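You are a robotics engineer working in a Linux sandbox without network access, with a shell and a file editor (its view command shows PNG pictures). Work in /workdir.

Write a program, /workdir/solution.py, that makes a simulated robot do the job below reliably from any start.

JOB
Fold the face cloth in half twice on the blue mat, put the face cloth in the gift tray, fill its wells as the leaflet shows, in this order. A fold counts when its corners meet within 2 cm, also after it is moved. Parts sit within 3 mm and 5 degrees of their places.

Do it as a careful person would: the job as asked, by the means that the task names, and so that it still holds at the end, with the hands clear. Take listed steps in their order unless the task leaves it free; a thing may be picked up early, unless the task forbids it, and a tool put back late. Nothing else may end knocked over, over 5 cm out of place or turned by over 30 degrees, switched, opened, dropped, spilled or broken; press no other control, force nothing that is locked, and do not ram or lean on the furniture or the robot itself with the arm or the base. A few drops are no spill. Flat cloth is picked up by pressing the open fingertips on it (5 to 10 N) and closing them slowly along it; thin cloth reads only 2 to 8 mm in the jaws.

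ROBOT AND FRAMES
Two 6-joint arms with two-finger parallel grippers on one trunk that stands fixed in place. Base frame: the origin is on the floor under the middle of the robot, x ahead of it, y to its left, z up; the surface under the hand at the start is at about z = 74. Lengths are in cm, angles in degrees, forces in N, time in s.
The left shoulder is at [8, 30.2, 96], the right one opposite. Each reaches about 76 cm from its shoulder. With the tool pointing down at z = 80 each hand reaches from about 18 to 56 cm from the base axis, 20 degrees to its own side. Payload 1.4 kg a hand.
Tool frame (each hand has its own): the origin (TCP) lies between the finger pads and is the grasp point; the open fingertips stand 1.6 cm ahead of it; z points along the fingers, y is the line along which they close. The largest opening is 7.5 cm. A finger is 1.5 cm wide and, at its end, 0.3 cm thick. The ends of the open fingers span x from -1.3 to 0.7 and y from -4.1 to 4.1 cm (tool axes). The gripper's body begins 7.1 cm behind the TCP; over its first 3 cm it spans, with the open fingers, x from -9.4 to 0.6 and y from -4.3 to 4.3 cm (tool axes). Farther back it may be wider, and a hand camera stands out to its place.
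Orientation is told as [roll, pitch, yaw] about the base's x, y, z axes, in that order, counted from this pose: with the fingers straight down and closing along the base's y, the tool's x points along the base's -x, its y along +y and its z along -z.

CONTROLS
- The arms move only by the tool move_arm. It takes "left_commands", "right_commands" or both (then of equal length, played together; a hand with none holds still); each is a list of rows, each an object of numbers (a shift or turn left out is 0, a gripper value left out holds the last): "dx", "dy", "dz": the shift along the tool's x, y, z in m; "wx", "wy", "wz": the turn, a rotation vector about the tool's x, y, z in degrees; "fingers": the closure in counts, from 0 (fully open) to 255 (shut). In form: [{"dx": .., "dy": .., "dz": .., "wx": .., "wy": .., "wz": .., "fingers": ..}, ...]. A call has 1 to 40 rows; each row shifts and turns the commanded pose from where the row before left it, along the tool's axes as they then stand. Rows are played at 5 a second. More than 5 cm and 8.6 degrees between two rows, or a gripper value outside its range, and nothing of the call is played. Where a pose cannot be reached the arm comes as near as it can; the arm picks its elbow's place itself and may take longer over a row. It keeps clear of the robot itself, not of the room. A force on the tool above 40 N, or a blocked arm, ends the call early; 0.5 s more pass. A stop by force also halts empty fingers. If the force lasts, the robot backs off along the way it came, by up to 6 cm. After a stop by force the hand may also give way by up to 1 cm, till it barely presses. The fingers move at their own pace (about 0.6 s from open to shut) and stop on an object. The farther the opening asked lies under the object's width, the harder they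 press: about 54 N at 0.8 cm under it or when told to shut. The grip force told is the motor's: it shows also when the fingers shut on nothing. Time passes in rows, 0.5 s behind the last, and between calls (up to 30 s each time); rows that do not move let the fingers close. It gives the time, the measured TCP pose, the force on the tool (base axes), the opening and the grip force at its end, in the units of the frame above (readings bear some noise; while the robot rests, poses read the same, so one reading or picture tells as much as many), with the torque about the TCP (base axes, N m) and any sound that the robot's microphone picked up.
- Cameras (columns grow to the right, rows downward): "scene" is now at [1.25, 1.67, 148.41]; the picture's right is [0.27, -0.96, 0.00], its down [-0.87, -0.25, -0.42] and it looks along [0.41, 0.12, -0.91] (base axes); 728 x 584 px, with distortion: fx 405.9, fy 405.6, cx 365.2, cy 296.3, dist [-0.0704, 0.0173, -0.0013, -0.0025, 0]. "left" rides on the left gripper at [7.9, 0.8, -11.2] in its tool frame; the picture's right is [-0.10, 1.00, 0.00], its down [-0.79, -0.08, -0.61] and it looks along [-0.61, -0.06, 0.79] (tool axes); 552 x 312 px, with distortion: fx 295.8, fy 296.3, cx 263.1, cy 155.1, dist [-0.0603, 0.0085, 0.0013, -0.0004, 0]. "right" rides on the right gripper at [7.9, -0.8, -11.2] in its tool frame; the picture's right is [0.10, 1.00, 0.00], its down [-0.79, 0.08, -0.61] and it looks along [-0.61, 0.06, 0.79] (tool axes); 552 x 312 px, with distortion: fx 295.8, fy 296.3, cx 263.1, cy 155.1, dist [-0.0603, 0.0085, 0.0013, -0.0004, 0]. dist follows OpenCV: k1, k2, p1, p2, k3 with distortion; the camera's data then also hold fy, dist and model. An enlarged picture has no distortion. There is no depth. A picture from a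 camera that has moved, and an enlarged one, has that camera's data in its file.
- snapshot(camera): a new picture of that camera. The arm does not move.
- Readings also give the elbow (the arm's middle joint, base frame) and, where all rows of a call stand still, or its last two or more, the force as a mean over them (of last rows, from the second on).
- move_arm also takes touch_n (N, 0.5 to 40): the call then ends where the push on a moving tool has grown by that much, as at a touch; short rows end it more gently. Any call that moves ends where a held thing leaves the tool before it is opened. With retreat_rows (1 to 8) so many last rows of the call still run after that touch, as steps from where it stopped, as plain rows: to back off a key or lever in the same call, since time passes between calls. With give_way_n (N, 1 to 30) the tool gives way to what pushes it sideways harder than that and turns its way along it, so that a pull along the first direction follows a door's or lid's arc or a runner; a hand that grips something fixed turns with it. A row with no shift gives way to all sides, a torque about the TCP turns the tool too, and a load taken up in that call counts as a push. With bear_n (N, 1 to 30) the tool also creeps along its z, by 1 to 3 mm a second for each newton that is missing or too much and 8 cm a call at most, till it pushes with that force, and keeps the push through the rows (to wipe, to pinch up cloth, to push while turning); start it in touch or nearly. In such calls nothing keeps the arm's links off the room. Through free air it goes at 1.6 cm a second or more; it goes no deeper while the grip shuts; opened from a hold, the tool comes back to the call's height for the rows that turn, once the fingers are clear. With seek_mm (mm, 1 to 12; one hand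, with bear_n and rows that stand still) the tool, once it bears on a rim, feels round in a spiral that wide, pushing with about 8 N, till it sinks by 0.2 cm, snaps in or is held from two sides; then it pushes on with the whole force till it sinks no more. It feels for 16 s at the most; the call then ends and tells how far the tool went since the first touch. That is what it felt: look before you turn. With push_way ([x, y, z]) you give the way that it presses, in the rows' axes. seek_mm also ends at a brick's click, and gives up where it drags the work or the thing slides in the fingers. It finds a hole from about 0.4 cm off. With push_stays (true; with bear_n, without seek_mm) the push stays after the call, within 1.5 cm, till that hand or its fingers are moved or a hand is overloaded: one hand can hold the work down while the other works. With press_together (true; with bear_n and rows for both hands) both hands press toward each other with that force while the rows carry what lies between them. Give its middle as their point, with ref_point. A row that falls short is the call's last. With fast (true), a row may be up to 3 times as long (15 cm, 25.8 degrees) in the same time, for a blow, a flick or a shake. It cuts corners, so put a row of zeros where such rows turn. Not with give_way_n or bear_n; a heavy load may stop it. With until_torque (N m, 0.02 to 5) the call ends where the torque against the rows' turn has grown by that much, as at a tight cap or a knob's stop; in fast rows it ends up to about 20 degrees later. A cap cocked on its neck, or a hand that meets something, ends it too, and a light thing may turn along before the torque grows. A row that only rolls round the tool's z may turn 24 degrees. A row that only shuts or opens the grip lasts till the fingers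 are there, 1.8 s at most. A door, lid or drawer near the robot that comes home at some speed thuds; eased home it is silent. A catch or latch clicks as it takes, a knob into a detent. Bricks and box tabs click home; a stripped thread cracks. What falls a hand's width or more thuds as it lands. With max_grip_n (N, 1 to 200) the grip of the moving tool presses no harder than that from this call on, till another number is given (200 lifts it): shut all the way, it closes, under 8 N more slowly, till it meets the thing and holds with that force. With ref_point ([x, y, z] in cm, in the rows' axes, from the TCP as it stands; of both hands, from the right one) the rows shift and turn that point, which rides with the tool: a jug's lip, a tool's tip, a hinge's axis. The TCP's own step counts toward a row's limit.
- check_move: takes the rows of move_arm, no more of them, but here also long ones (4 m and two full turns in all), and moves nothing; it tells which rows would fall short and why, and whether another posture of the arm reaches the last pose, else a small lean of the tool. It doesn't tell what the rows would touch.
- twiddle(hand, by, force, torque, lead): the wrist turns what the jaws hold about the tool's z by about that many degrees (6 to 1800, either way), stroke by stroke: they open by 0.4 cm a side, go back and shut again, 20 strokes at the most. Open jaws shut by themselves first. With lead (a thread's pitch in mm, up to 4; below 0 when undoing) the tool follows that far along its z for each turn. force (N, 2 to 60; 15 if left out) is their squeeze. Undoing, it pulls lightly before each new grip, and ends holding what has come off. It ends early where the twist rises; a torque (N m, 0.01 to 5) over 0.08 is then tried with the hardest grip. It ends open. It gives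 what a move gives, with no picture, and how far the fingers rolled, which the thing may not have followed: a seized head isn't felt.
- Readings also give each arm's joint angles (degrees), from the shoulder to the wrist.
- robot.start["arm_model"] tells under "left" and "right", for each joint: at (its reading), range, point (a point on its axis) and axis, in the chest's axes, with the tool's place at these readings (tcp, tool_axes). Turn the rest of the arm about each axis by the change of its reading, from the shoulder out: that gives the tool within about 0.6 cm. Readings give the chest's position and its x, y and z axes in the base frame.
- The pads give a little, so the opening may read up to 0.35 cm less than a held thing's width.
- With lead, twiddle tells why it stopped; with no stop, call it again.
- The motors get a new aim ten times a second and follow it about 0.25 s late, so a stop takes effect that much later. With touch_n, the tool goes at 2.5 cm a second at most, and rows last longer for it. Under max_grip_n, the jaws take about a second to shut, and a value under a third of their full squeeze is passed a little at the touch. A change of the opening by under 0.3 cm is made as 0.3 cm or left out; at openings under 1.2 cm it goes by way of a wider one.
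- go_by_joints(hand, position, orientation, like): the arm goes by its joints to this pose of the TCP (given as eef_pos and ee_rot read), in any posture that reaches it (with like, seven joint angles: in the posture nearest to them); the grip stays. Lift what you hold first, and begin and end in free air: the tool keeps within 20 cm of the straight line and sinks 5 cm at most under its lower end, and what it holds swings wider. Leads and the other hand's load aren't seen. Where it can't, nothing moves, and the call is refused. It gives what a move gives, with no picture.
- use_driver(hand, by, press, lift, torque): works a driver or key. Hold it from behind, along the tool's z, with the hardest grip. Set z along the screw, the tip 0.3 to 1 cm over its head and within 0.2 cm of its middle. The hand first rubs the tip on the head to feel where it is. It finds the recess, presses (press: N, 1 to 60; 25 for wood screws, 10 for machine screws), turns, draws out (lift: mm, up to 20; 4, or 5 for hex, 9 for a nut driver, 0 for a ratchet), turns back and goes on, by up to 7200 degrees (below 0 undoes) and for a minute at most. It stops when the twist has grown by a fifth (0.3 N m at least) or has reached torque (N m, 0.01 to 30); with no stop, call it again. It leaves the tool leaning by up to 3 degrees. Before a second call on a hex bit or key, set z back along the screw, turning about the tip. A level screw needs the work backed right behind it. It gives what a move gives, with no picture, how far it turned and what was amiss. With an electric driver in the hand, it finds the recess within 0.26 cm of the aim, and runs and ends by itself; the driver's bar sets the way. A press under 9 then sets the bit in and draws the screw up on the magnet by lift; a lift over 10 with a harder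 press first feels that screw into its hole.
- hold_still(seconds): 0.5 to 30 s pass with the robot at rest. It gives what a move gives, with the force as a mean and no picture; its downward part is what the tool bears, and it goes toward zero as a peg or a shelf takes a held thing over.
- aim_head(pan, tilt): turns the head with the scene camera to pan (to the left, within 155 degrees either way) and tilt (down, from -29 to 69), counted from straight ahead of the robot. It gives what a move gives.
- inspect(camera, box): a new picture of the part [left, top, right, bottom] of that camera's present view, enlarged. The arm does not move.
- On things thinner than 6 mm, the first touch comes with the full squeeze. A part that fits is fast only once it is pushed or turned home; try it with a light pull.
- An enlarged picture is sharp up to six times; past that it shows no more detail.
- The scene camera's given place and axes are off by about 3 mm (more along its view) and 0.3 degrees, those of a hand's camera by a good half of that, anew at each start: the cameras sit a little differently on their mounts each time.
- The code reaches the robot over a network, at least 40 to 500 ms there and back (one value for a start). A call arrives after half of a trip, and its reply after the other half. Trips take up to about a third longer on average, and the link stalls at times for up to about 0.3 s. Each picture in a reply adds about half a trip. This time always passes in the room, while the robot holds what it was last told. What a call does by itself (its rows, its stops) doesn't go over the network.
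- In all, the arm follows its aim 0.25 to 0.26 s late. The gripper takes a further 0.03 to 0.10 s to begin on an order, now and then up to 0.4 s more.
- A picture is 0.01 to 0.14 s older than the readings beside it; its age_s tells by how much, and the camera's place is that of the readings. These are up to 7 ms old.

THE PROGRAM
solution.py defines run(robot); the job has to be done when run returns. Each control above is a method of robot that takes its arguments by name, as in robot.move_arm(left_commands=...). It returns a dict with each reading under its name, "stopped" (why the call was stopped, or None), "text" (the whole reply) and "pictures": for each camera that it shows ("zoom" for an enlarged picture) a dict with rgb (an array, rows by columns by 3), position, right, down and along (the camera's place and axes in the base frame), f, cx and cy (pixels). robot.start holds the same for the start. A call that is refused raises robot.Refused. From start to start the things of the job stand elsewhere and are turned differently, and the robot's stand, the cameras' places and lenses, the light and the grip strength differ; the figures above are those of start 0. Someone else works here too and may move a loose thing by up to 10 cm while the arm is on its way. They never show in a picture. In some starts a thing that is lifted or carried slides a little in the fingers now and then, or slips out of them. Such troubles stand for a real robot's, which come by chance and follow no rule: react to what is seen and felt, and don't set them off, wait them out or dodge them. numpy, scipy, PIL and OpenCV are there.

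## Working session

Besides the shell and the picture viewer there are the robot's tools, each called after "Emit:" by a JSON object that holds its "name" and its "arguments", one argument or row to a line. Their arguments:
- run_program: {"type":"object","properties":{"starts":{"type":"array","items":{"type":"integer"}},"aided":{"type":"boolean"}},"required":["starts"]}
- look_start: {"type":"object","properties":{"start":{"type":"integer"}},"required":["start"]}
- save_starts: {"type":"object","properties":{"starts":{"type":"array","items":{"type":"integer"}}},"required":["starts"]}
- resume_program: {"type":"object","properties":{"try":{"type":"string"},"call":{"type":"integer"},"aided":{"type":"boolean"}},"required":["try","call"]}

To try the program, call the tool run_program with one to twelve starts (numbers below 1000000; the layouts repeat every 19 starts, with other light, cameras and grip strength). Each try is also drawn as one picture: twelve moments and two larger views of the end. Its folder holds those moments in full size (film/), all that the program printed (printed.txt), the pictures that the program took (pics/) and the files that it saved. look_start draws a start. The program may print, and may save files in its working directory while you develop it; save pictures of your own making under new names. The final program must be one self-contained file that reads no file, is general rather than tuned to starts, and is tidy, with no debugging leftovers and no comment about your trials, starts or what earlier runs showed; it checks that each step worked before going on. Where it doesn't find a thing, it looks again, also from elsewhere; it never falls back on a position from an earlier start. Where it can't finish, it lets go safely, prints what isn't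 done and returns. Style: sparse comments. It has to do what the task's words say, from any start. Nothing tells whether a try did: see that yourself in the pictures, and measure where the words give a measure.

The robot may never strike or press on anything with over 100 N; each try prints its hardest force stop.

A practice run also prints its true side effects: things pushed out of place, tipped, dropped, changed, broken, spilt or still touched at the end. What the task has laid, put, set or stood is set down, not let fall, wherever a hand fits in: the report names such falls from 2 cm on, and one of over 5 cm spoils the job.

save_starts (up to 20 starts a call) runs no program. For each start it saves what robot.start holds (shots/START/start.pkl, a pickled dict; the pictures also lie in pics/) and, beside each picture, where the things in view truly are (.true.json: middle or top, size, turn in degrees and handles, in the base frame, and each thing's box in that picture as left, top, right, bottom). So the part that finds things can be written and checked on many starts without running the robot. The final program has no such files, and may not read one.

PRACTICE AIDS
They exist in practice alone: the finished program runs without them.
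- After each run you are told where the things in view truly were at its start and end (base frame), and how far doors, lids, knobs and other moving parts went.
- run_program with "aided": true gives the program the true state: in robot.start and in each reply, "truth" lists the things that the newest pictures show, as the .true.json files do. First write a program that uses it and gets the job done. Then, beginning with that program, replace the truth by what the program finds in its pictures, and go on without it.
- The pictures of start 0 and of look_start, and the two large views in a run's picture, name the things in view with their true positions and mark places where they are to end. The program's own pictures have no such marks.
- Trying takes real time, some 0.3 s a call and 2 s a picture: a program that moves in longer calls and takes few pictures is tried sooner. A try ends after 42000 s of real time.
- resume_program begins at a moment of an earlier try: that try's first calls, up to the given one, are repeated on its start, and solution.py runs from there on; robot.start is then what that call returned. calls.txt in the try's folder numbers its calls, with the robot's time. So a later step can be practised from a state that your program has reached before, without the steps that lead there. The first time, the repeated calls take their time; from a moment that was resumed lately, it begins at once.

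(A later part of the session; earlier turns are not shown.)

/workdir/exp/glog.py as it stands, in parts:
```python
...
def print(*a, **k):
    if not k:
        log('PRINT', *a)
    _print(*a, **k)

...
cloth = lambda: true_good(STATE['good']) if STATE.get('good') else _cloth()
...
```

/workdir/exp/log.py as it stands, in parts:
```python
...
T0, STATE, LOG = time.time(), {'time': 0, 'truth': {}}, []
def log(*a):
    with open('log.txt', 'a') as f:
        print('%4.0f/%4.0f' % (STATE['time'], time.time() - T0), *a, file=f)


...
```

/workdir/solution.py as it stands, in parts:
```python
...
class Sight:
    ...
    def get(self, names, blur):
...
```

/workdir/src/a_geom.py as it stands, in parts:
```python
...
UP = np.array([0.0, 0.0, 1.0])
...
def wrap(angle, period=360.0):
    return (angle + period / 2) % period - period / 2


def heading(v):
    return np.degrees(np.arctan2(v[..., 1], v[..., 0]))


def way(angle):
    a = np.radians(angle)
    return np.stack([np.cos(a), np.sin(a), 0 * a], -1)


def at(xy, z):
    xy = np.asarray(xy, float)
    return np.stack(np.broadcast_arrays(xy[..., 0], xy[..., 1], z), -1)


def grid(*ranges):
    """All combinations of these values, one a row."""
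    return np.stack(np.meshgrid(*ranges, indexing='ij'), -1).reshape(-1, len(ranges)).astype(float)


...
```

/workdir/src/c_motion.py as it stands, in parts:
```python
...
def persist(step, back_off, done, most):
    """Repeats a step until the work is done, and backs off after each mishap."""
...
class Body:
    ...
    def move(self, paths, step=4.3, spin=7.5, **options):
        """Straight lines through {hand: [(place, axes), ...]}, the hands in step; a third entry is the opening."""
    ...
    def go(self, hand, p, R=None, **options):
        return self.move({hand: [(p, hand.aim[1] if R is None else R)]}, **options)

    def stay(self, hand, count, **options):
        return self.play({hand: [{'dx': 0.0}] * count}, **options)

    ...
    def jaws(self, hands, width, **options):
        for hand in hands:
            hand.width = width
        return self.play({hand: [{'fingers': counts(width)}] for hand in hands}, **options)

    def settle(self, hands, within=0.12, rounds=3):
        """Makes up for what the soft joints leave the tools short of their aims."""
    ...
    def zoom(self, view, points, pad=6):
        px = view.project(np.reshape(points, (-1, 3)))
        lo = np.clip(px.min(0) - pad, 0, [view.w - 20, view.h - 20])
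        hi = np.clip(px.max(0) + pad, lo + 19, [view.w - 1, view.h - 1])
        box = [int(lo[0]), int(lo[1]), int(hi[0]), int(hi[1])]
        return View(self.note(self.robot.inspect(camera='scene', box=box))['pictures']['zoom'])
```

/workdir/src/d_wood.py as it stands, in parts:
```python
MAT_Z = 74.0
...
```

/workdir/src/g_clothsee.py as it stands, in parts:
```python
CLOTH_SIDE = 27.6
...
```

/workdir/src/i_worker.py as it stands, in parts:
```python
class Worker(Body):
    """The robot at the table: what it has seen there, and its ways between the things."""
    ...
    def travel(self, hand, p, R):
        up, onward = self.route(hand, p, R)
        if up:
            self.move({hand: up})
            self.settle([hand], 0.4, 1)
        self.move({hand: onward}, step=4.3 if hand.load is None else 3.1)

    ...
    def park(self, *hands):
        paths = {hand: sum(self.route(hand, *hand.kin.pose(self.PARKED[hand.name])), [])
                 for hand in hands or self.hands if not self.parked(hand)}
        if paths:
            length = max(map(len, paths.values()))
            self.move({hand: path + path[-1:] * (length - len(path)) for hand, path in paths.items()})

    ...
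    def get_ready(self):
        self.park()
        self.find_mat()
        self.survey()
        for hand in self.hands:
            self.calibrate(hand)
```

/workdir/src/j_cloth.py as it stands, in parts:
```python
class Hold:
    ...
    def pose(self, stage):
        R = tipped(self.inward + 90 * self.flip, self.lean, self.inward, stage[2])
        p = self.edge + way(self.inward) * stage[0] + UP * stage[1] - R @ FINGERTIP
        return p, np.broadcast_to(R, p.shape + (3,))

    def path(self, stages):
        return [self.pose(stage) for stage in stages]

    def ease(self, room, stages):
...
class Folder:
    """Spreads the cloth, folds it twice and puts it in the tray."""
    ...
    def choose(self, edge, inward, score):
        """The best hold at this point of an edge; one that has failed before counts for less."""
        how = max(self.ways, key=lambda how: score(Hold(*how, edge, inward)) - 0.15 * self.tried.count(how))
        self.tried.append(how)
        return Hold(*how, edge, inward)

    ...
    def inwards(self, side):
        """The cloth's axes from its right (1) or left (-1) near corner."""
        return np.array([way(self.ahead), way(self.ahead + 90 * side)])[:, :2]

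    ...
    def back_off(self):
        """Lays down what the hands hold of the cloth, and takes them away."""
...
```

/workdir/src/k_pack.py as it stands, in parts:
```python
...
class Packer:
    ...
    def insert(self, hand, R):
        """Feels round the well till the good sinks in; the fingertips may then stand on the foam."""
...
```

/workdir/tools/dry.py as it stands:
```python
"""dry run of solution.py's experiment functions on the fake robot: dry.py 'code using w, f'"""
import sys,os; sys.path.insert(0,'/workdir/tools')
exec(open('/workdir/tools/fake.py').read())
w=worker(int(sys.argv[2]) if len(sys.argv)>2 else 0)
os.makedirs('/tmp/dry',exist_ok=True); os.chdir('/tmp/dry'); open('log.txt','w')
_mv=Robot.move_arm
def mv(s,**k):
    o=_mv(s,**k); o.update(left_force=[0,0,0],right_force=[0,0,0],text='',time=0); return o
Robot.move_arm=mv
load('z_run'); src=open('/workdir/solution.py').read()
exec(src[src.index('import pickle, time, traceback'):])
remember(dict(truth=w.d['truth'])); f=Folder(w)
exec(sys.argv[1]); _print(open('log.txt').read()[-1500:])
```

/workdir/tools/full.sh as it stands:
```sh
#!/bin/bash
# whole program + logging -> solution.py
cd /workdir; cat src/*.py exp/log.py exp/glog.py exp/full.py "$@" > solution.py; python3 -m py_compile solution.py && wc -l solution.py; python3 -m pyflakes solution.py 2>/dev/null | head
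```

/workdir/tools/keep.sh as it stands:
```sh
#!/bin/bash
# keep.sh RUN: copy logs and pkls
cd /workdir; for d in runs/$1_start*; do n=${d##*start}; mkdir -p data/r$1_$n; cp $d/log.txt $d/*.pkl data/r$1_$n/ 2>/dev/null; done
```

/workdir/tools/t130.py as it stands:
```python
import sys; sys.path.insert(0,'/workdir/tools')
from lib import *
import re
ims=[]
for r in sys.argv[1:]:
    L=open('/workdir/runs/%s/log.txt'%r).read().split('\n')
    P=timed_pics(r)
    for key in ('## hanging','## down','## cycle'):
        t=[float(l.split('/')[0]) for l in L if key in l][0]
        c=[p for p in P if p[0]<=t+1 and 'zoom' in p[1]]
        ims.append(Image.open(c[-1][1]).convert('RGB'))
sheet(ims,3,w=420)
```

View /workdir/pics/a.png

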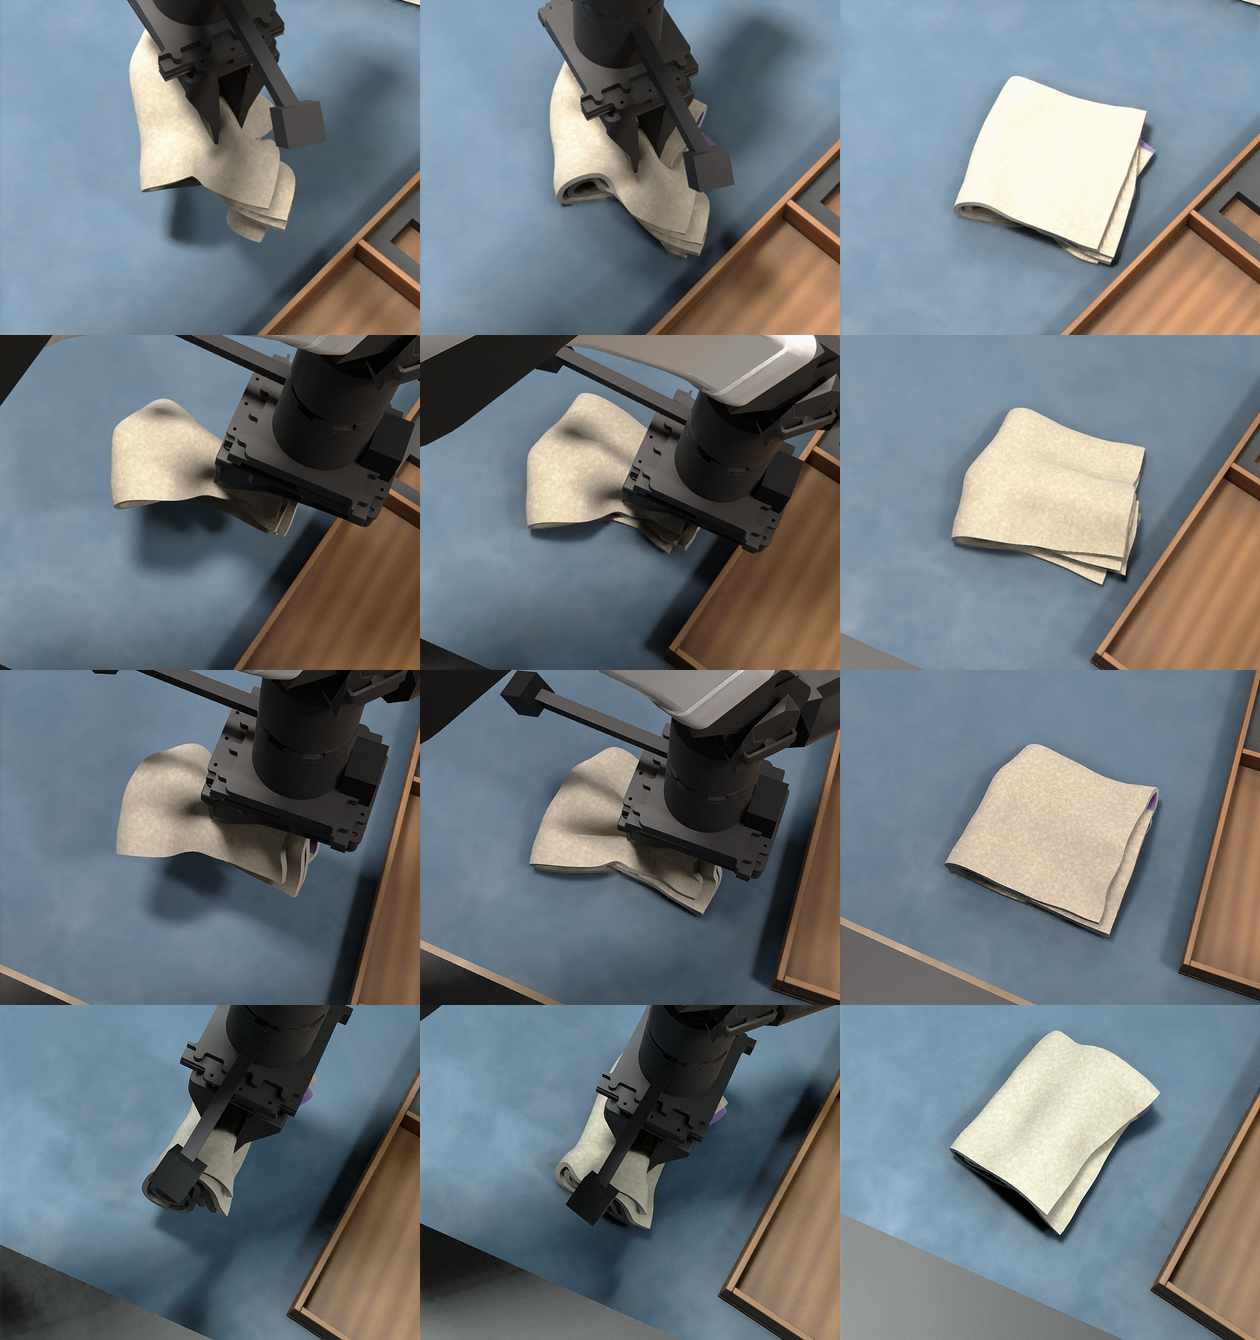

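```bash
cd /workdir; cat > exp/e22.py <<'E'


def offsets(f, order):
    t = STATE['truth']['face cloth']
    c = np.array(t['own_corners'])[order]
    d = heading(np.array(t['centre'])[:2] - c[:, :2].mean(0)) - 45 * f.side + STATE.get('skew', 0)
    return ((c - c[0])[1:, :2] @ np.array([way(d), -f.side * way(d + 90)])[:, :2].T).ravel()


def truth_diag():
    t = STATE['truth']['face cloth']
    return np.array(t['centre'])[:2], heading(np.array(t['centre'])[:2] - np.array(t['own_corners'])[:, :2].mean(0))


def cycle(f, order, s, press, slant, first):
    w = f.worker
    if first:
        quad = f.quad(4, CLOTH_SIDE / 2)
        c, d = truth_diag()
        STATE['bias'] = quad[0 if f.side > 0 else 3] + np.array([0.2, 0.6]) @ f.inwards(f.side) - np.array(STATE['truth']['face cloth']['own_corners'])[:, :2].mean(0)
        STATE['skew'] = wrap(f.ahead + 45 * f.side - d)
        log('## bias', STATE['bias'], STATE['skew'])
    before = offsets(f, order)
    c, d = truth_diag()
    d += STATE['skew']
    corner = np.array(STATE['truth']['face cloth']['own_corners'])[:, :2].mean(0) + STATE['bias']
    centre, g = corner + way(d)[:2] * s, way(d)
    stages = [(0, 1.2, 0, 7.5), (0, 12, 0, 2)]
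    f.tried = []
    hold = f.choose(centre, d + 90, lambda h: min(1.2, h.ease(f.room, stages)[0]) - abs(h.lean) / 30 + 0.5 * (h.hand is STATE.get('hand')))
    hand = STATE['hand'] = hold.hand
    w.park(*[h for h in w.hands if h is not hand])
    w.jaws([hand], 7.5)
    if first:
        w.travel(hand, *hold.pose((0, 6, 0)))
    w.move({hand: hold.path([(0, 5, 0), (0, 2.4 if s > 4 else 1.5, 0)])})
    w.settle([hand], 0.2, 1)
    R = hold.pose((0, 0, 0))[1]
    push = dict(bear_n=press, push_way=(R.T @ -UP).tolist())
    w.stay(hand, 7, may_stop=True, **dict(push, bear_n=3.0))
    w.stay(hand, 7, may_stop=True, **push)
    low = hand.p.copy()
    w.move({hand: [(low, R, a) for a in np.linspace(7.5, 0, 10)]}, may_stop=True, max_grip_n=200, **push)
    w.jaws([hand], 0)
    held = hand.opening
    L = 19.7 - s
    k = slant * L
    ups = [(0, 2), (k * 0.5, 2 + abs(k) * 0.5), (k, 2 + abs(k)), (k, L + 1)]
    w.move({hand: [(low + g * a + UP * h, R) for a, h in ups]}, step=1.8)
    w.zoom(w.view, hand.p - UP * 4 + grid((-10, 10), (-10, 10), [0]), 0)
    log('## hanging', hand.opening, cloth())
    top = hand.aim[0]
    w.move({hand: [(top + [0, 7, 0], R), (top, R)]}, step=2.5)
    w.move({hand: [(low + g * a + UP * h, R) for a, h in ups[-2::-1]]}, step=1.5)
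    w.settle([hand], 0.2, 1)
    w.go(hand, low + UP * 0.5, R, step=1.2)
    w.zoom(w.view, hand.p + grid((-10, 10), (-10, 10), [0]), 0)
    log('## down', hand.opening, cloth())
    push['bear_n'] = 4.5
    w.stay(hand, 5, may_stop=True, **push)
    here = hand.p.copy()
    w.move({hand: [(here, R, a) for a in np.linspace(held, 7.5, 8)]}, may_stop=True, **push)
    w.go(hand, low + UP * 6, R, step=2)
    if first:
        w.park(hand)
        w.zoom(w.view, at(c, MAT_Z + 1) + grid((-10, 10), (-10, 10), [0]), 0)
        w.travel(hand, low + UP * 6, R)
    log('## cycle', s, press, slant, hand.name, hold.lean, 'held %.2f z %.2f' % (held, low[2]), 'before', before, 'change', offsets(f, order) - before, cloth()[-12:])


def _run(robot):
    w = Worker(robot)
    f = Folder(w)
    w.get_ready()
    persist(f.step, f.back_off, lambda: f.done == 1, 4)
    c = np.array(STATE['truth']['face cloth']['own_corners'])
    b = c[:, :2] @ (-f.side * way(f.ahead + 90))[:2]
    order = np.lexsort((c[:, 2], b < b.mean()))[[0, 1, 3, 2]]
    persist(f.step, f.back_off, lambda: f.done == 2, 5)
    variants = [(3.5, 9, 0.55), (5.5, 9, 0.5), (8.5, 9, 0), (7, 9, 0.3), (4.5, 9, 0.55), (10, 9, -0.15)]
    first = {0: 0, 1: 1, 3: 2, 6: 3, 7: 4, 9: 5}.get(LAYOUT[0], 0)
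    for k in range(6):
        try:
            cycle(f, order, *variants[(first + k // 2 * 2 + k // 4) % 6], k == 0)
        except Mishap as m:
            log('## mishap', m)
            f.back_off()


LAYOUT, _layout = [], layout


def layout(robot):
    LAYOUT.append(_layout(robot))
    return LAYOUT[-1]
E
tools/full.sh exp/e22.py;  python3 tools/dry.py "$(cat tools/dry1.txt)
w.zoom=lambda *a:None
cycle(f,[0,1,2,3],5.5,9,.5,True);cycle(f,[0,1,2,3],10,9,-.15,False)" 0 2>&1 | tail -4 | cut -c1-250
```

```text
2669 solution.py
   0/  13    8r bear_n  l[35.8 16.5 78.5] e[0 0 0] Fz0 o7.50 
   0/  13    3r  l[35.8 16.5 84. ] e[0 0 0] Fz0 o7.50 
   0/  13 ## cycle 10 9 -0.15 left 0 held 0.40 z 78.00 before [-6.8  7.2 -2.1 21.5  7.5  0.4] change [0. 0. 0. 0. 0. 0.]  o0.34 t79.8
```

Emit:
{"name": "run_program", "arguments": {
  "starts": [399,400,402,405,406,408],
  "aided": true
}}

```text
start 399: the program ran to its end; ended at 391 s after 221 calls; force stops 0; side effects: none; picture: runs/044_start399/film.png
truly, at the start (base frame, cm): face cloth middle [45.6, 27.1, 76.1], its own corners [[46.9, 34.5, 74.4], [40.1, 27.3, 74.3], [44.8, 13.0, 74.3], [54.4, 34.1, 74.4]], 34% lying open; blue mat top [57.2, 22.0, 74.0], turned 90.0 degrees; gift tray top [37.0, -9.7, 74.5], turned 95.0 degrees; gift tray middle [43.5, -9.1, 75.4], turned -85.0 degrees; bath oil bottle middle [40.7, 49.9, 78.7], turned -36.0 degrees; balm tin middle [43.1, 42.6, 75.4], turned 86.0 degrees; bath fizzer middle [44.4, 63.6, 76.5], turned 33.0 degrees; lilac soap middle [51.5, 64.0, 77.2], turned -8.0 degrees; nail brush middle [48.8, 44.1, 76.2], turned -83.0 degrees; goods board middle [40.9, 57.4, 74.4], turned -93.0 degrees
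truly, at the end (base frame, cm): face cloth middle [33.3, 14.1, 75.6], its own corners [[26.1, 8.7, 75.5], [28.9, 7.1, 74.3], [27.7, 6.7, 74.7], [26.2, 7.6, 74.5]], 24% lying open; gift tray top [37.0, -9.7, 74.5], turned 95.0 degrees; gift tray middle [43.5, -9.1, 75.4], turned -85.0 degrees; bath oil bottle middle [40.7, 49.9, 78.7], turned -36.0 degrees; balm tin middle [43.1, 42.6, 75.4], turned 86.0 degrees; lilac soap middle [51.5, 64.0, 77.2], turned -8.0 degrees; nail brush middle [48.8, 44.1, 76.2], turned -83.0 degrees; goods board middle [40.9, 57.4, 74.4], turned -93.0 degrees; teal t-shirt middle [42.2, -79.0, 76.2], its own corners (two of the hem, then the upper outer ends) [[37.1, -81.3, 74.3], [42.6, -78.4, 74.2], [45.4, -85.2, 74.1], [37.8, -67.5, 74.1]], the middle of its top edge [46.7, -75.5, 74.2], 22% lying open

start 400: the program ran to its end; ended at 386 s after 214 calls; force stops 0; side effects: face cloth is still touched; picture: runs/044_start400/film.png
truly, at the start (base frame, cm): face cloth middle [34.3, 17.5, 76.2], its own corners [[35.4, 25.1, 74.8], [28.9, 17.5, 74.3], [34.0, 3.3, 74.3], [42.2, 24.9, 74.4]], 33% lying open; blue mat top [52.2, 22.0, 74.0], turned 90.0 degrees; gift tray top [28.3, -13.9, 74.5], turned 93.0 degrees; gift tray middle [34.8, -13.6, 75.4], turned -87.0 degrees; bath oil bottle middle [30.9, 39.8, 77.8], turned 45.0 degrees; balm tin middle [29.3, 50.2, 76.3], turned 160.0 degrees; bath fizzer middle [21.6, 63.4, 76.5], turned 139.0 degrees; lilac soap middle [44.6, 64.3, 77.2], turned 126.0 degrees; nail brush middle [42.6, 43.8, 76.4], turned 56.0 degrees; goods board middle [33.0, 55.0, 74.4], turned -90.0 degrees
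truly, at the end (base frame, cm): face cloth middle [36.9, 7.3, 76.3], its own corners [[29.7, 2.8, 78.5], [31.7, 1.1, 76.7], [30.5, 1.7, 78.6], [30.1, 1.7, 79.5]], 20% lying open; blue mat top [52.2, 22.0, 74.0], turned 90.0 degrees; gift tray top [28.3, -13.9, 74.5], turned 93.0 degrees; gift tray middle [34.8, -13.6, 75.4], turned -87.0 degrees; balm tin middle [29.3, 50.2, 76.3], turned 160.0 degrees; bath fizzer middle [21.6, 63.4, 76.5], turned 139.0 degrees; lilac soap middle [44.6, 64.3, 77.2], turned 126.0 degrees; nail brush middle [42.6, 43.8, 76.4], turned 56.0 degrees; gift set leaflet middle [72.4, 12.9, 87.3], turned -107.0 degrees; teal t-shirt middle [37.2, -79.0, 76.2], its own corners (two of the hem, then the upper outer ends) [[32.1, -81.3, 74.3], [37.6, -78.4, 74.2], [40.4, -85.2, 74.1], [32.8, -67.5, 74.1]], the middle of its top edge [41.7, -75.5, 74.2], 22% lying open

start 402: the program ran to its end; ended at 414 s after 214 calls; force stops 0; side effects: none; picture: runs/044_start402/film.png
truly, at the start (base frame, cm): face cloth middle [38.1, 17.6, 76.2], its own corners [[41.5, 24.7, 74.3], [33.3, 19.3, 74.3], [34.2, 3.9, 74.3], [48.1, 21.7, 74.5]], 33% lying open; blue mat top [52.2, 17.0, 74.0], turned 90.0 degrees; gift tray top [31.8, -14.4, 74.5], turned 75.0 degrees; gift tray middle [38.1, -16.1, 75.4], turned -105.0 degrees; bath oil bottle middle [28.8, 32.2, 77.8], turned -138.0 degrees; balm tin middle [24.8, 39.6, 76.0], turned 166.0 degrees; bath fizzer middle [33.1, 61.0, 76.1], turned 176.0 degrees; lilac soap middle [45.6, 55.7, 77.2], turned -45.0 degrees; nail brush middle [37.7, 32.6, 75.7], turned -44.0 degrees; goods board middle [33.0, 50.0, 74.4], turned -90.0 degrees
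truly, at the end (base frame, cm): face cloth middle [36.7, 4.2, 75.8], its own corners [[30.8, -2.7, 76.4], [31.7, -2.0, 74.5], [31.8, -3.6, 75.2], [31.4, -3.7, 75.8]], 23% lying open; blue mat top [52.2, 17.0, 74.0], turned 90.0 degrees; gift tray top [31.8, -14.4, 74.5], turned 75.0 degrees; gift tray middle [38.1, -16.1, 75.4], turned -105.0 degrees; bath fizzer middle [33.1, 61.0, 76.1], turned 176.0 degrees; lilac soap middle [45.6, 55.7, 77.2], turned -45.0 degrees; nail brush middle [46.0, 35.7, 75.7], turned -40.0 degrees; gift set leaflet middle [73.3, 13.3, 87.3], turned -78.0 degrees

start 405: the program ran to its end; ended at 377 s after 212 calls; force stops 0; side effects: none; picture: runs/044_start405/film.png
truly, at the start (base frame, cm): face cloth middle [38.9, 13.5, 76.2], its own corners [[39.0, 21.3, 74.7], [33.6, 13.0, 74.3], [41.7, -0.3, 74.3], [46.5, 21.3, 74.5]], 33% lying open; blue mat top [52.2, 12.0, 74.0], turned 90.0 degrees; gift tray top [30.9, -19.9, 74.5], turned 79.0 degrees; gift tray middle [37.2, -21.2, 75.4], turned -101.0 degrees; bath oil bottle middle [32.7, 29.2, 77.8], turned 142.0 degrees; balm tin middle [43.2, 27.7, 75.4], turned -120.0 degrees; bath fizzer middle [25.2, 49.8, 76.5], turned -57.0 degrees; lilac soap middle [39.6, 54.0, 77.2], turned -158.0 degrees; nail brush middle [43.1, 45.7, 76.6], turned 8.0 degrees; goods board middle [37.8, 46.6, 74.4], turned -83.0 degrees
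truly, at the end (base frame, cm): face cloth middle [34.0, 1.8, 75.6], its own corners [[27.4, -3.1, 76.3], [25.3, -0.9, 75.0], [26.7, -3.8, 74.5], [26.9, -4.1, 75.0]], 24% lying open; blue mat top [52.2, 12.0, 74.0], turned 90.0 degrees; gift tray top [30.9, -19.9, 74.5], turned 79.0 degrees; gift tray middle [37.2, -21.2, 75.4], turned -101.0 degrees; bath oil bottle middle [32.7, 29.2, 77.8], turned 142.0 degrees; balm tin middle [43.2, 27.7, 75.4], turned -120.0 degrees; bath fizzer middle [25.2, 49.8, 76.5], turned -57.0 degrees; lilac soap middle [39.6, 54.0, 77.2], turned -158.0 degrees; gift set leaflet middle [73.3, 14.4, 87.3], turned -87.0 degrees; goods board middle [37.8, 46.6, 74.4], turned -83.0 degrees

start 406: the program ran to its end; ended at 510 s after 226 calls; force stops 0; side effects: none; picture: runs/044_start406/film.png
truly, at the start (base frame, cm): face cloth middle [35.1, 10.2, 76.2], its own corners [[35.1, 17.6, 74.3], [30.1, 9.0, 74.3], [39.6, -3.3, 74.3], [41.7, 18.8, 74.4]], 33% lying open; blue mat top [52.2, 17.0, 74.0], turned 90.0 degrees; gift tray top [29.7, -16.2, 74.5], turned 91.0 degrees; gift tray middle [36.2, -16.1, 75.4], turned -89.0 degrees; bath oil bottle middle [37.0, 46.6, 78.7], turned 50.0 degrees; balm tin middle [39.7, 32.8, 75.4], turned -127.0 degrees; bath fizzer middle [46.6, 59.9, 76.1], turned 124.0 degrees; lilac soap middle [38.8, 58.1, 77.2], turned -35.0 degrees; nail brush middle [29.2, 39.3, 76.4], turned 116.0 degrees; goods board middle [35.3, 49.9, 74.4], turned -94.0 degrees
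truly, at the end (base frame, cm): face cloth middle [40.8, 6.1, 75.9], its own corners [[37.1, -2.2, 76.0], [39.8, -1.8, 74.3], [38.9, -2.7, 75.8], [38.6, -3.1, 76.4]], 23% lying open; blue mat top [52.2, 17.0, 74.0], turned 90.0 degrees; gift tray top [22.5, -17.1, 74.5], turned 91.0 degrees; gift tray middle [29.0, -17.0, 75.4], turned -89.0 degrees; bath oil bottle middle [37.0, 46.6, 78.7], turned 50.0 degrees; balm tin middle [39.7, 32.8, 75.4], turned -127.0 degrees; bath fizzer middle [46.6, 59.9, 76.1], turned 124.0 degrees; lilac soap middle [38.8, 58.1, 77.2], turned -35.0 degrees; gift set leaflet middle [75.5, 6.4, 87.3], turned -103.0 degrees

start 408: the program ran to its end; ended at 390 s after 220 calls; force stops 0; side effects: none; picture: runs/044_start408/film.png
truly, at the start (base frame, cm): face cloth middle [39.0, 22.8, 76.0], its own corners [[40.0, 30.3, 74.4], [33.3, 22.9, 74.3], [39.5, 8.5, 74.3], [47.5, 30.5, 74.4]], 35% lying open; blue mat top [52.2, 27.0, 74.0], turned 90.0 degrees; gift tray top [29.3, -0.3, 74.5], turned 70.0 degrees; gift tray middle [35.4, -2.5, 75.4], turned -110.0 degrees; bath oil bottle middle [41.9, 60.7, 78.7], turned 41.0 degrees; balm tin middle [44.7, 43.9, 75.4], turned -49.0 degrees; bath fizzer middle [18.2, 61.1, 76.1], turned 58.0 degrees; lilac soap middle [29.8, 70.7, 77.0], turned 80.0 degrees; nail brush middle [31.8, 53.6, 76.6], turned 55.0 degrees; goods board middle [33.0, 60.0, 74.4], turned -90.0 degrees
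truly, at the end (base frame, cm): face cloth middle [40.3, 17.0, 75.9], its own corners [[33.8, 11.0, 76.4], [35.8, 9.7, 74.6], [35.5, 8.7, 76.3], [35.4, 9.2, 76.9]], 22% lying open; blue mat top [52.2, 27.0, 74.0], turned 90.0 degrees; gift tray top [29.3, -0.3, 74.5], turned 70.0 degrees; gift tray middle [35.4, -2.5, 75.4], turned -110.0 degrees; balm tin middle [44.7, 43.9, 75.4], turned -49.0 degrees; bath fizzer middle [18.2, 61.1, 76.1], turned 58.0 degrees; lilac soap middle [29.8, 70.7, 77.0], turned 80.0 degrees; gift set leaflet middle [75.0, 20.2, 87.3], turned -87.0 degrees; teal t-shirt middle [37.2, -74.0, 76.2], its own corners (two of the hem, then the upper outer ends) [[32.1, -76.3, 74.3], [37.6, -73.4, 74.2], [40.4, -80.2, 74.1], [32.8, -62.5, 74.1]], the middle of its top edge [41.7, -70.5, 74.2], 22% lying open
```

```bash
cd /workdir; tools/keep.sh 044; grep -H "## cycle\|## mishap\|## bias\|Trace\|PRINT" data/r044_*/log.txt | sed 's/data.r044_//; s/log.txt:[ 0-9/]*##//' | cut -c1-200; grep -H "== fold_once\|== fold_twice" data/r044_*/log.txt | sed 's/\[\[.*\]\]//; s/data.r044_//; s/log.txt://';  python3 tools/t130.py 044_start399 044_start400 044_start402 044_start405 044_start406 044_start408
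```

```text
399/ bias [-0.3 -0.4] 0.4406926264510673
399/ cycle 3.5 9 0.55 left 0 held 1.33 z 76.20 before [ 0.4  1.4 -0.4  0.7  0.1  0.1] change [-0.1 -0.2 -0.4 -0.1 -1.2 -0.5]  o0.25 t77.1
399/ cycle 3.5 9 0.55 left 0 held 1.42 z 75.97 before [ 0.3  1.2 -0.8  0.6 -1.1 -0.4] change [-0.3  0.2 -0.3  0.4 -0.7  0.2]  o0.23 t78.4
399/ cycle 8.5 9 0 left 0 held 1.75 z 76.53 before [ 0.   1.4 -1.1  1.  -1.8 -0.2] change [-0.7 -0.6 -0.7 -0.4 -0.5 -0.3]  o0.24 t77.7
399/ cycle 8.5 9 0 left 0 held 1.66 z 76.60 before [-0.7  0.8 -1.9  0.6 -2.4 -0.5] change [ 0.3 -0.  -0.  -0.3  0.1 -0.5]  o0.25 t77.4
399/ cycle 10 9 -0.15 left 0 held 1.51 z 76.60 before [-0.5  0.7 -1.9  0.2 -2.3 -1. ] change [-0.5  0.1 -0.5 -0.2 -0.4 -0.5]  o0.26 t77.3
399/ cycle 10 9 -0.15 left 0 held 1.64 z 76.59 before [-0.9  0.8 -2.4 -0.  -2.7 -1.4] change [-0.3 -0.5 -0.3 -0.6 -0.  -0.3]  o0.24 t77.7
400/ bias [-0.  -0.8] 1.2932068814636182
400/ cycle 5.5 9 0.5 left 0 held 1.46 z 76.69 before [ 0.   1.  -0.   1.7  0.   0.4] change [ 0.2 -0.3  0.2 -0.2  0.2 -0.3]  o0.26 t77.0
400/ cycle 5.5 9 0.5 left 0 held 1.50 z 76.72 before [0.2 0.7 0.2 1.5 0.2 0.1] change [-0.3 -0.2 -0.2 -0.3 -0.5 -0.4]  o0.26 t77.1
400/ cycle 7 9 0.3 left 0 held 1.48 z 76.73 before [-0.1  0.5 -0.1  1.2 -0.3 -0.3] change [-0.1 -0.1 -0.1 -0.1  0.1 -0. ]  o0.26 t77.3
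400/ cycle 7 9 0.3 left 0 held 1.56 z 76.84 before [-0.2  0.4 -0.2  1.1 -0.2 -0.3] change [-0.2 -0.2 -0.  -0.   0.1  0. ]  o0.26 t77.2
400/ cycle 3.5 9 0.55 left 0 held 1.39 z 76.36 before [-0.4  0.2 -0.2  1.1 -0.1 -0.3] change [-0.2  0.5 -0.3  0.4 -0.9  0.4]  o0.24 t78.4
400/ cycle 3.5 9 0.55 left 0 held 1.27 z 75.60 before [-0.6  0.7 -0.6  1.5 -1.   0.1] change [-0.7 -1.1 -1.1 -1.9 -1.1 -1.7]  o0.21 t80.6
402/ bias [0.2 0.3] 1.040897001466476
402/ cycle 8.5 9 0 left 0 held 1.40 z 76.45 before [ 0.2  1.3 -0.2  1.4  0.2  0.5] change [ 0.5  0.1  0.1 -0.1  0.2  0.1]  o0.25 t77.4
402/ cycle 8.5 9 0 left 0 held 1.59 z 76.63 before [ 0.7  1.4 -0.1  1.3  0.4  0.6] change [ 0.4  0.2  0.5  0.   0.6 -0.3]  o0.25 t77.2
402/ cycle 4.5 9 0.55 left 0 held 1.57 z 76.29 before [1.1 1.6 0.4 1.3 1.  0.3] change [-1.  -0.6 -0.6 -0.1 -1.1 -0.1]  o0.24 t78.0
402/ cycle 4.5 9 0.55 left 0 held 1.67 z 75.97 before [ 0.2  1.  -0.2  1.2 -0.1  0.2] change [-0.   1.   0.2  1.  -0.3  1.1]  o0.23 t78.5
402/ cycle 5.5 9 0.5 left 0 held 1.85 z 76.10 before [ 0.1  2.   0.1  2.2 -0.4  1.3] change [-0.4 -0.5 -0.6 -0.5 -0.5 -0.7]  o0.23 t78.3
402/ cycle 5.5 9 0.5 left 0 held 1.86 z 75.98 before [-0.3  1.6 -0.5  1.7 -0.9  0.5] change [ 0.1  0.  -0.1 -0.1 -0.1 -0. ]  o0.23 t78.3
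405/ bias [0.3 0.3] 1.6813452874407915
405/ cycle 7 9 0.3 left 0 held 1.38 z 76.71 before [-0.2  1.  -0.2  1.1 -0.2 -0.2] change [-0.3 -0.3 -0.4 -0.2 -0.5 -0.3]  o0.25 t77.4
405/ cycle 7 9 0.3 left 0 held 1.39 z 76.84 before [-0.5  0.7 -0.6  0.9 -0.8 -0.5] change [0.1 1.1 0.1 1.2 0.  1.1]  o0.26 t77.5
405/ cycle 10 9 -0.15 left 0 held 1.30 z 76.75 before [-0.4  1.8 -0.4  2.1 -0.7  0.6] change [1.4 1.7 1.6 1.8 1.7 2.1]  o0.24 t78.2
405/ cycle 10 9 -0.15 left 0 held 1.66 z 76.72 before [1.  3.5 1.2 3.8 0.9 2.7] change [ 0.5 -1.   0.8 -0.9  1.4 -0.5]  o0.23 t78.3
405/ cycle 8.5 9 0 left 0 held 1.82 z 76.79 before [1.5 2.4 2.  2.9 2.3 2.1] change [ 0.4  0.   0.4  0.1  0.3 -0.2]  o0.24 t77.9
405/ cycle 8.5 9 0 left 0 held 1.79 z 76.80 before [1.9 2.5 2.4 3.  2.6 1.9] change [-0.   0.1 -0.3 -0.1 -0.2 -0.1]  o0.24 t77.9
406/ bias [0.1 0. ] 2.9542115908572555
406/ cycle 4.5 9 0.55 left 0 held 1.48 z 76.58 before [-0.1  1.   0.1  1.7  0.   0.2] change [-0.1 -0.4 -0.2 -0.6 -0.2 -0.4]  o0.26 t76.9
406/ cycle 4.5 9 0.55 left 0 held 1.65 z 76.50 before [-0.2  0.6 -0.1  1.1 -0.2 -0.2] change [-0.2  0.  -0.5 -0.3 -0.6 -0.2]  o0.25 t77.2
406/ cycle 3.5 9 0.55 left 0 held 1.43 z 75.89 before [-0.4  0.6 -0.6  0.8 -0.7 -0.4] change [-0.3 -0.  -0.2  0.2 -0.4 -0.1]  o0.23 t80.6
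406/ cycle 3.5 9 0.55 left 0 held 1.43 z 75.75 before [-0.7  0.6 -0.8  1.1 -1.1 -0.5] change [ 0.4  0.3  0.6  0.5 -0.5  0. ]  o0.23 t78.5
406/ cycle 7 9 0.3 left 0 held 1.85 z 76.52 before [-0.3  0.8 -0.2  1.6 -1.6 -0.4] change [-0.5 -0.4 -1.1 -0.9 -0.6 -0.6]  o0.23 t78.4
406/ cycle 7 9 0.3 left 0 held 1.88 z 76.46 before [-0.8  0.5 -1.3  0.7 -2.1 -1.1] change [-0.4 -0.2 -0.4 -0.2 -0.3 -0.1]  o0.23 t78.7
408/ bias [-0.9 -0.7] 0.5062838124261191
408/ cycle 10 9 -0.15 left 0 held 1.36 z 76.64 before [-0.8  0.7 -0.2  0.5  0.5 -0.7] change [ 0.7  0.1  0.3 -0.3  0.1 -0.1]  o0.25 t77.6
408/ cycle 10 9 -0.15 left 0 held 1.64 z 76.73 before [-0.1  0.8  0.1  0.2  0.6 -0.8] change [-0.2 -0.4 -0.5 -0.8 -0.6 -1.1]  o0.23 t78.1
408/ cycle 5.5 9 0.5 left 0 held 1.79 z 76.67 before [-0.3  0.4 -0.4 -0.6 -0.1 -1.8] change [-0.5 -0.4 -0.   0.  -0.2  0.1]  o0.24 t77.8
408/ cycle 5.5 9 0.5 left 0 held 1.76 z 76.59 before [-0.7  0.  -0.4 -0.6 -0.3 -1.7] change [ 0.1  0.3 -0.1  0.3 -0.3  0.2]  o0.24 t78.0
408/ cycle 4.5 9 0.55 left 0 held 1.64 z 76.18 before [-0.6  0.3 -0.6 -0.3 -0.6 -1.6] change [-0.4 -0.1 -0.6 -0.3 -1.1 -0.5]  o0.24 t78.3
408/ cycle 4.5 9 0.55 left 0 held 1.64 z 76.10 before [-1.1  0.2 -1.2 -0.6 -1.7 -2.1] change [ 0.6  0.7  0.7  1.  -0.   0.4]  o0.22 t78.4
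399/ 140/ 651 == fold_once  o0.54 t75.8 1 2-1(0.7 -1.5) 3-0(-0.3 -1.9) max 1.9
399/ 190/ 981 == fold_twice  o0.27 t77.1 1 1-0(-0.1 0.1) 2-1(0.4 -1.4) 3-0(-0.5 -0.6) 3-2(-0.8 0.7) max 1.5
400/ 150/ 728 == fold_once  o0.52 t75.9 1 2-1(0.6 -1.3) 3-0(-0.2 -1.4) max 1.4
400/ 191/1005 == fold_twice  o0.27 t77.1 1 1-0(-0.0 0.4) 2-1(0.1 -1.0) 3-0(-0.0 -1.3) 3-2(-0.0 -0.7) max 1.7
402/ 150/ 691 == fold_once  o0.53 t75.8 1 2-1(0.6 -1.3) 3-0(-0.3 -1.6) max 1.6
402/ 194/ 953 == fold_twice  o0.26 t77.2 1 1-0(-0.2 0.5) 2-1(0.2 -1.3) 3-0(-0.4 -0.9) 3-2(-0.4 -0.1) max 1.4
405/ 144/ 653 == fold_once  o0.52 t76.1 1 2-1(0.4 -0.9) 3-0(0.0 -1.1) max 1.1
405/ 189/ 911 == fold_twice  o0.27 t77.3 1 1-0(0.2 -0.2) 2-1(-0.2 -1.0) 3-0(0.1 -1.2) 3-2(0.0 -0.1) max 1.2
406/ 197/ 768 == fold_once  o0.52 t76.0 1 2-1(0.5 -1.0) 3-0(0.0 -1.3) max 1.3
406/ 254/1112 == fold_twice  o0.27 t77.1 1 1-0(-0.1 0.2) 2-1(0.0 -1.0) 3-0(0.1 -1.5) 3-2(0.2 -0.6) max 1.7
408/ 141/ 657 == fold_once  o0.51 t76.2 1 2-1(-0.2 -0.8) 3-0(-0.2 -2.0) max 2.0
408/ 187/ 955 == fold_twice  o0.26 t77.1 1 1-0(-0.4 -0.7) 2-1(-0.7 -0.8) 3-0(-0.7 -1.2) 3-2(0.5 0.3) max 1.9
```

View /workdir/pics/a.png

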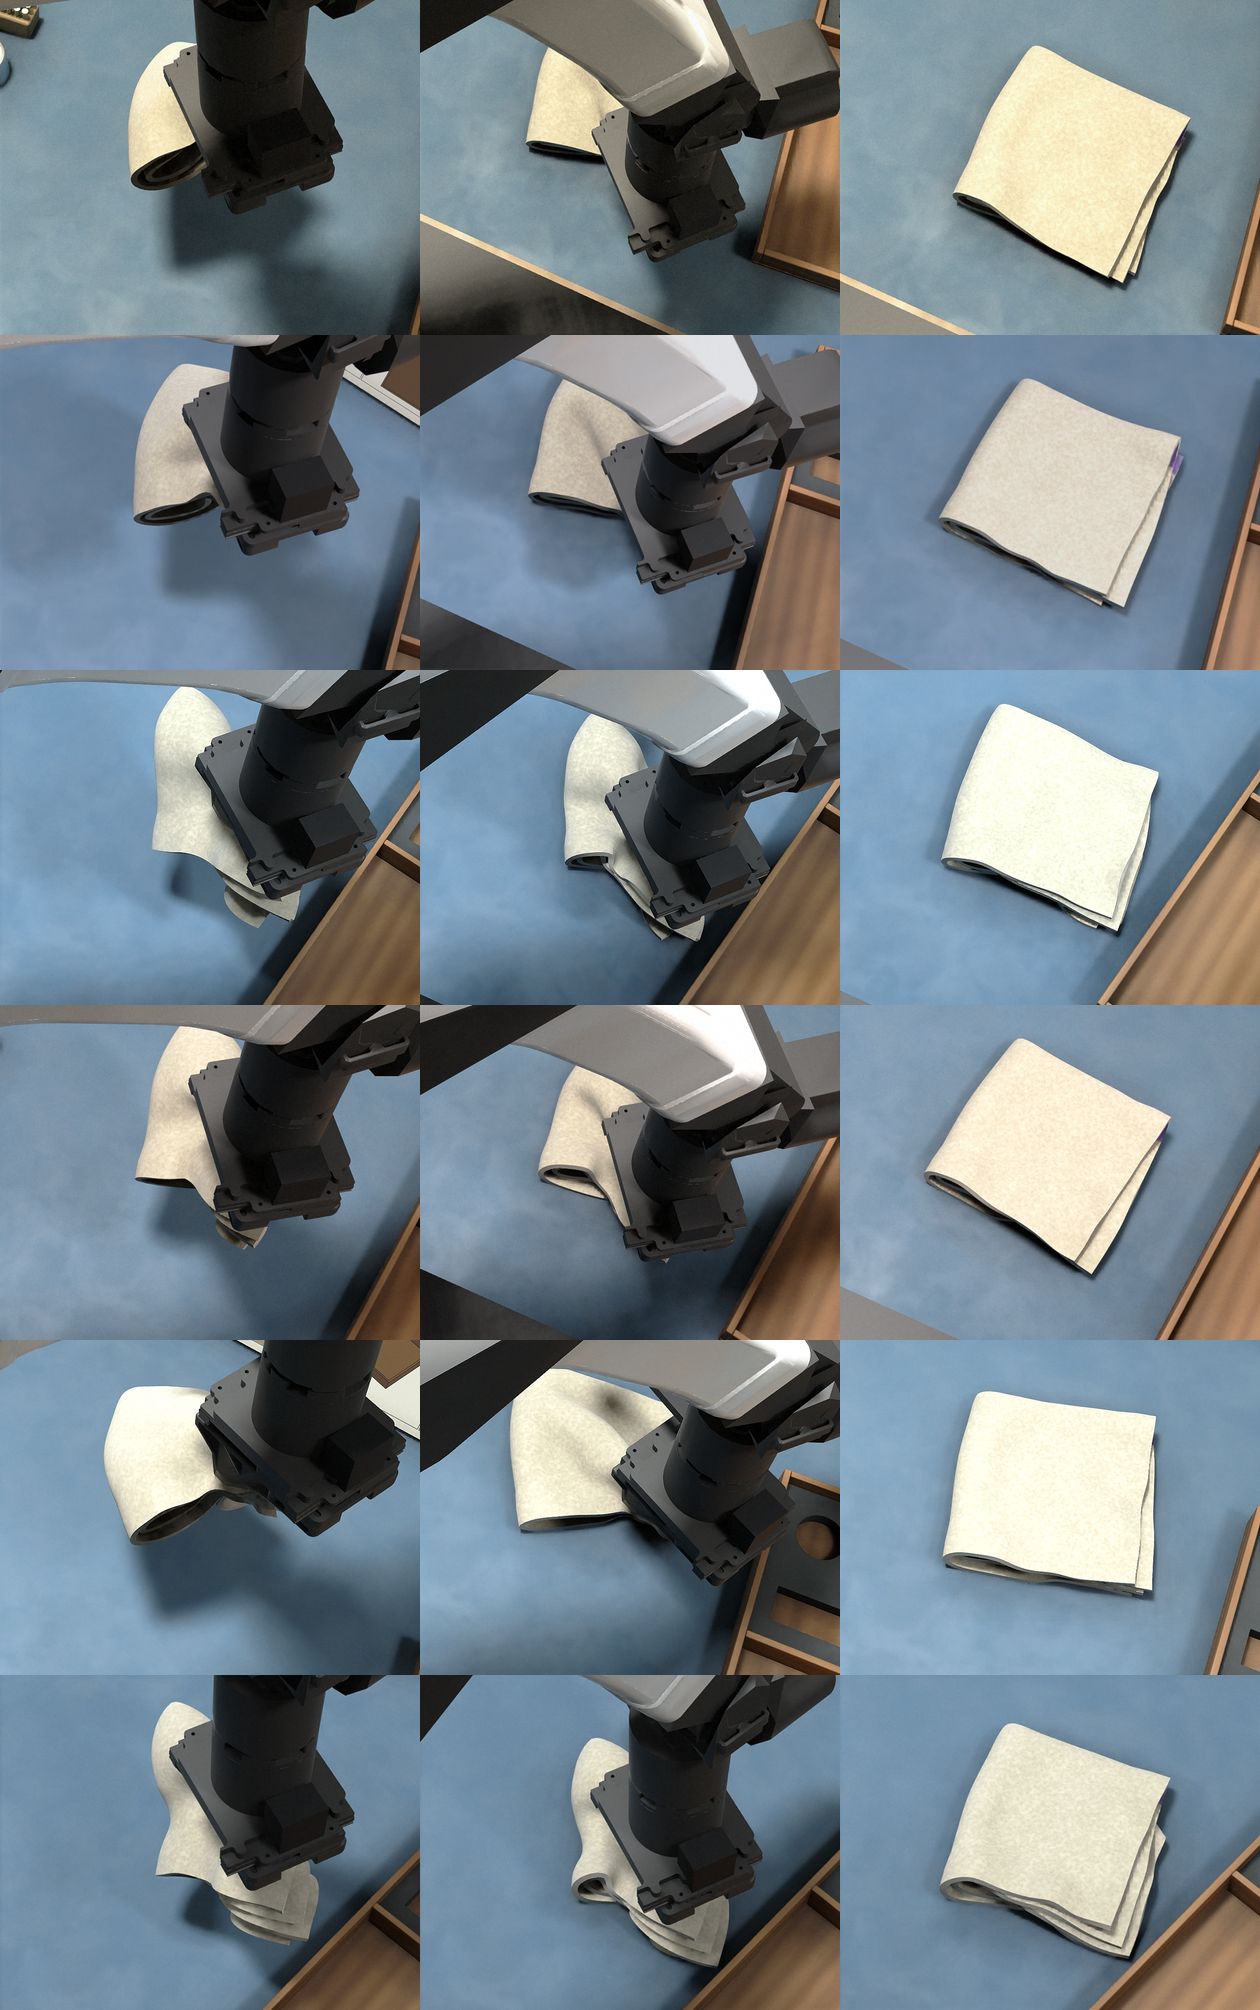

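```bash
cd /workdir
python3 - <<'E'
import sys; sys.path.insert(0,'tools')
from ed import sub, between
import inspect, ed
print(inspect.getsource(ed))
E
grep -n "def tipped" -B1 -A8 src/*.py; grep -n "FINGERTIP\b" src/*.py | head; grep -n "def ease" -A22 src/h_room.py; grep -ln "plan_spread" tools/*.py; cat tools/fake.py
```

```text
def sub(f,a,b):
    f='/workdir/'+f;s=open(f).read(); assert s.count(a)==1,(f,a[:60],s.count(a)); open(f,'w').write(s.replace(a,b))
def between(f,a,b,new):
    """replace from a up to (not including) b; b None = end"""
    f='/workdir/'+f;s=open(f).read(); assert s.count(a)==1,(f,a,s.count(a)); i=s.index(a);j=s.index(b,i+1) if b else len(s); open(f,'w').write(s[:i]+new+s[j:])

src/b_kin.py-83-
src/b_kin.py:84:def tipped(yaw, lean, toward, tip):
src/b_kin.py-85-    """As grip_axes, with the fingers swung by tip toward that heading."""
src/b_kin.py-86-    return turn(way(toward - 90), tip) @ grip_axes(yaw, lean)
src/h_room.py:3:FINGERTIP = np.array([-0.1, 0.0, 1.6])
src/j_cloth.py:15:        p = self.edge + way(self.inward) * stage[0] + UP * stage[1] - R @ FINGERTIP
70:    def ease(self, hand, p, R, opening, but=(), load=None):
71-        """The lesser of that gap and the room left in the joints, at six degrees to the cm."""
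72-        ease = np.atleast_1d(hand.margin(p, R) / 6)
73-        p, R, fit = p.reshape(-1, 3), R.reshape(-1, 3, 3), ease.reshape(-1)
74-        reached = np.nonzero(fit > 0)[0]
75-        for some in np.array_split(reached, 1 + len(reached) // 500) if len(reached) else ():
76-            fit[some] = np.minimum(fit[some], self.clearance(hand, p[some], R[some], opening, but, load))
77-        return fit.reshape(ease.shape)
tools/t17.py
tools/t18.py
tools/t20.py
tools/t25.py
tools/t43.py
tools/t88.py
tools/t89.py
"""Offline stand-in: a Worker filled from a saved survey, with no robot behind it."""
import sys; sys.path.insert(0,'/workdir/tools')
exec(open('/workdir/tools/t9.py').read().split("if __name__")[0])
load('b_kin','c_motion','g_clothsee','h_room','i_worker','j_cloth','k_pack')
class Robot:
    class Refused(Exception): pass
    def __init__(s,n): s.start=pickle.load(open(f'/workdir/shots/{n}/start.pkl','rb'));s.rows=0;s.calls=0
    def aim_head(s,**k): pass
    def move_arm(s,left_commands=None,right_commands=None,**k):
        s.calls+=1;s.rows+=len(left_commands or right_commands);out={'stopped':None}
        for r in (left_commands or [])+(right_commands or []):
            assert np.linalg.norm([r.get(k,0) for k in('dx','dy','dz')])<.05 and np.linalg.norm([r.get(k,0) for k in('wx','wy','wz')])<8.6,r
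        for h in s.w.hands: out.update({h.name+'_eef_pos':h.order[0],h.name+'_ee_rot':to_rpy(h.order[1]),h.name+'_gripper_force':20,h.name+'_opening':max(h.width,.4)})
        return out
def worker(n):
    d=pickle.load(open(f'/workdir/data/survey{n}.pkl','rb'));r=Robot(n);w=r.w=Worker(r);w.d=d
    w.snap=lambda h=None:asview(d['scene'],View);w.park();w.find_mat()
    w.note_tray(Tray(d['wood'][0]));w.board=Board(d['wood'][1]);w.room.put('board',[w.board.box()]);w.ground=Ground(w.board,w.tray,False)
    F=pickle.load(open('/workdir/data/found%d.pkl'%n,'rb'))
    for g in w.goods: w.place(Found(g,*F[g.name][:3]))
    w.zoom=lambda *a:asview(d['face cloth'],View)
    return w
def states(run):
    out={}
    with open(f'/workdir/runs/{run}/state.pkl','rb') as f:
        while True:
            try: out.update(pickle.load(f))
            except EOFError: return out
def hand_view(run,path):
    """a run's hand picture with its calibrated camera, and the hand"""
    name='left' if 'left' in path else 'right';start=Robot(0).start;h=Hand(name,start);v0=View(start['pictures'][name]);p,R=h.reading
    mount=R.T@(v0.pos-p),R.T@v0.R;v=View(pic(path));R=v.R@mount[1].T;p=v.pos-R@mount[0]
    h.fault=np.array(next(iter(states(run).values()))[0][name=='right']);v.pos,v.R=h.camera(mount,(p,R),h.fault);h.p,h.R=h.true(p,R,h.fault)
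    return v,h
def run_mat(run):
    v=View(pic(timed_pics(run)[0][1]));return mat_colour(v,cover(v,[at(rectangle((18,35),(42,20)),MAT_Z)]))
```

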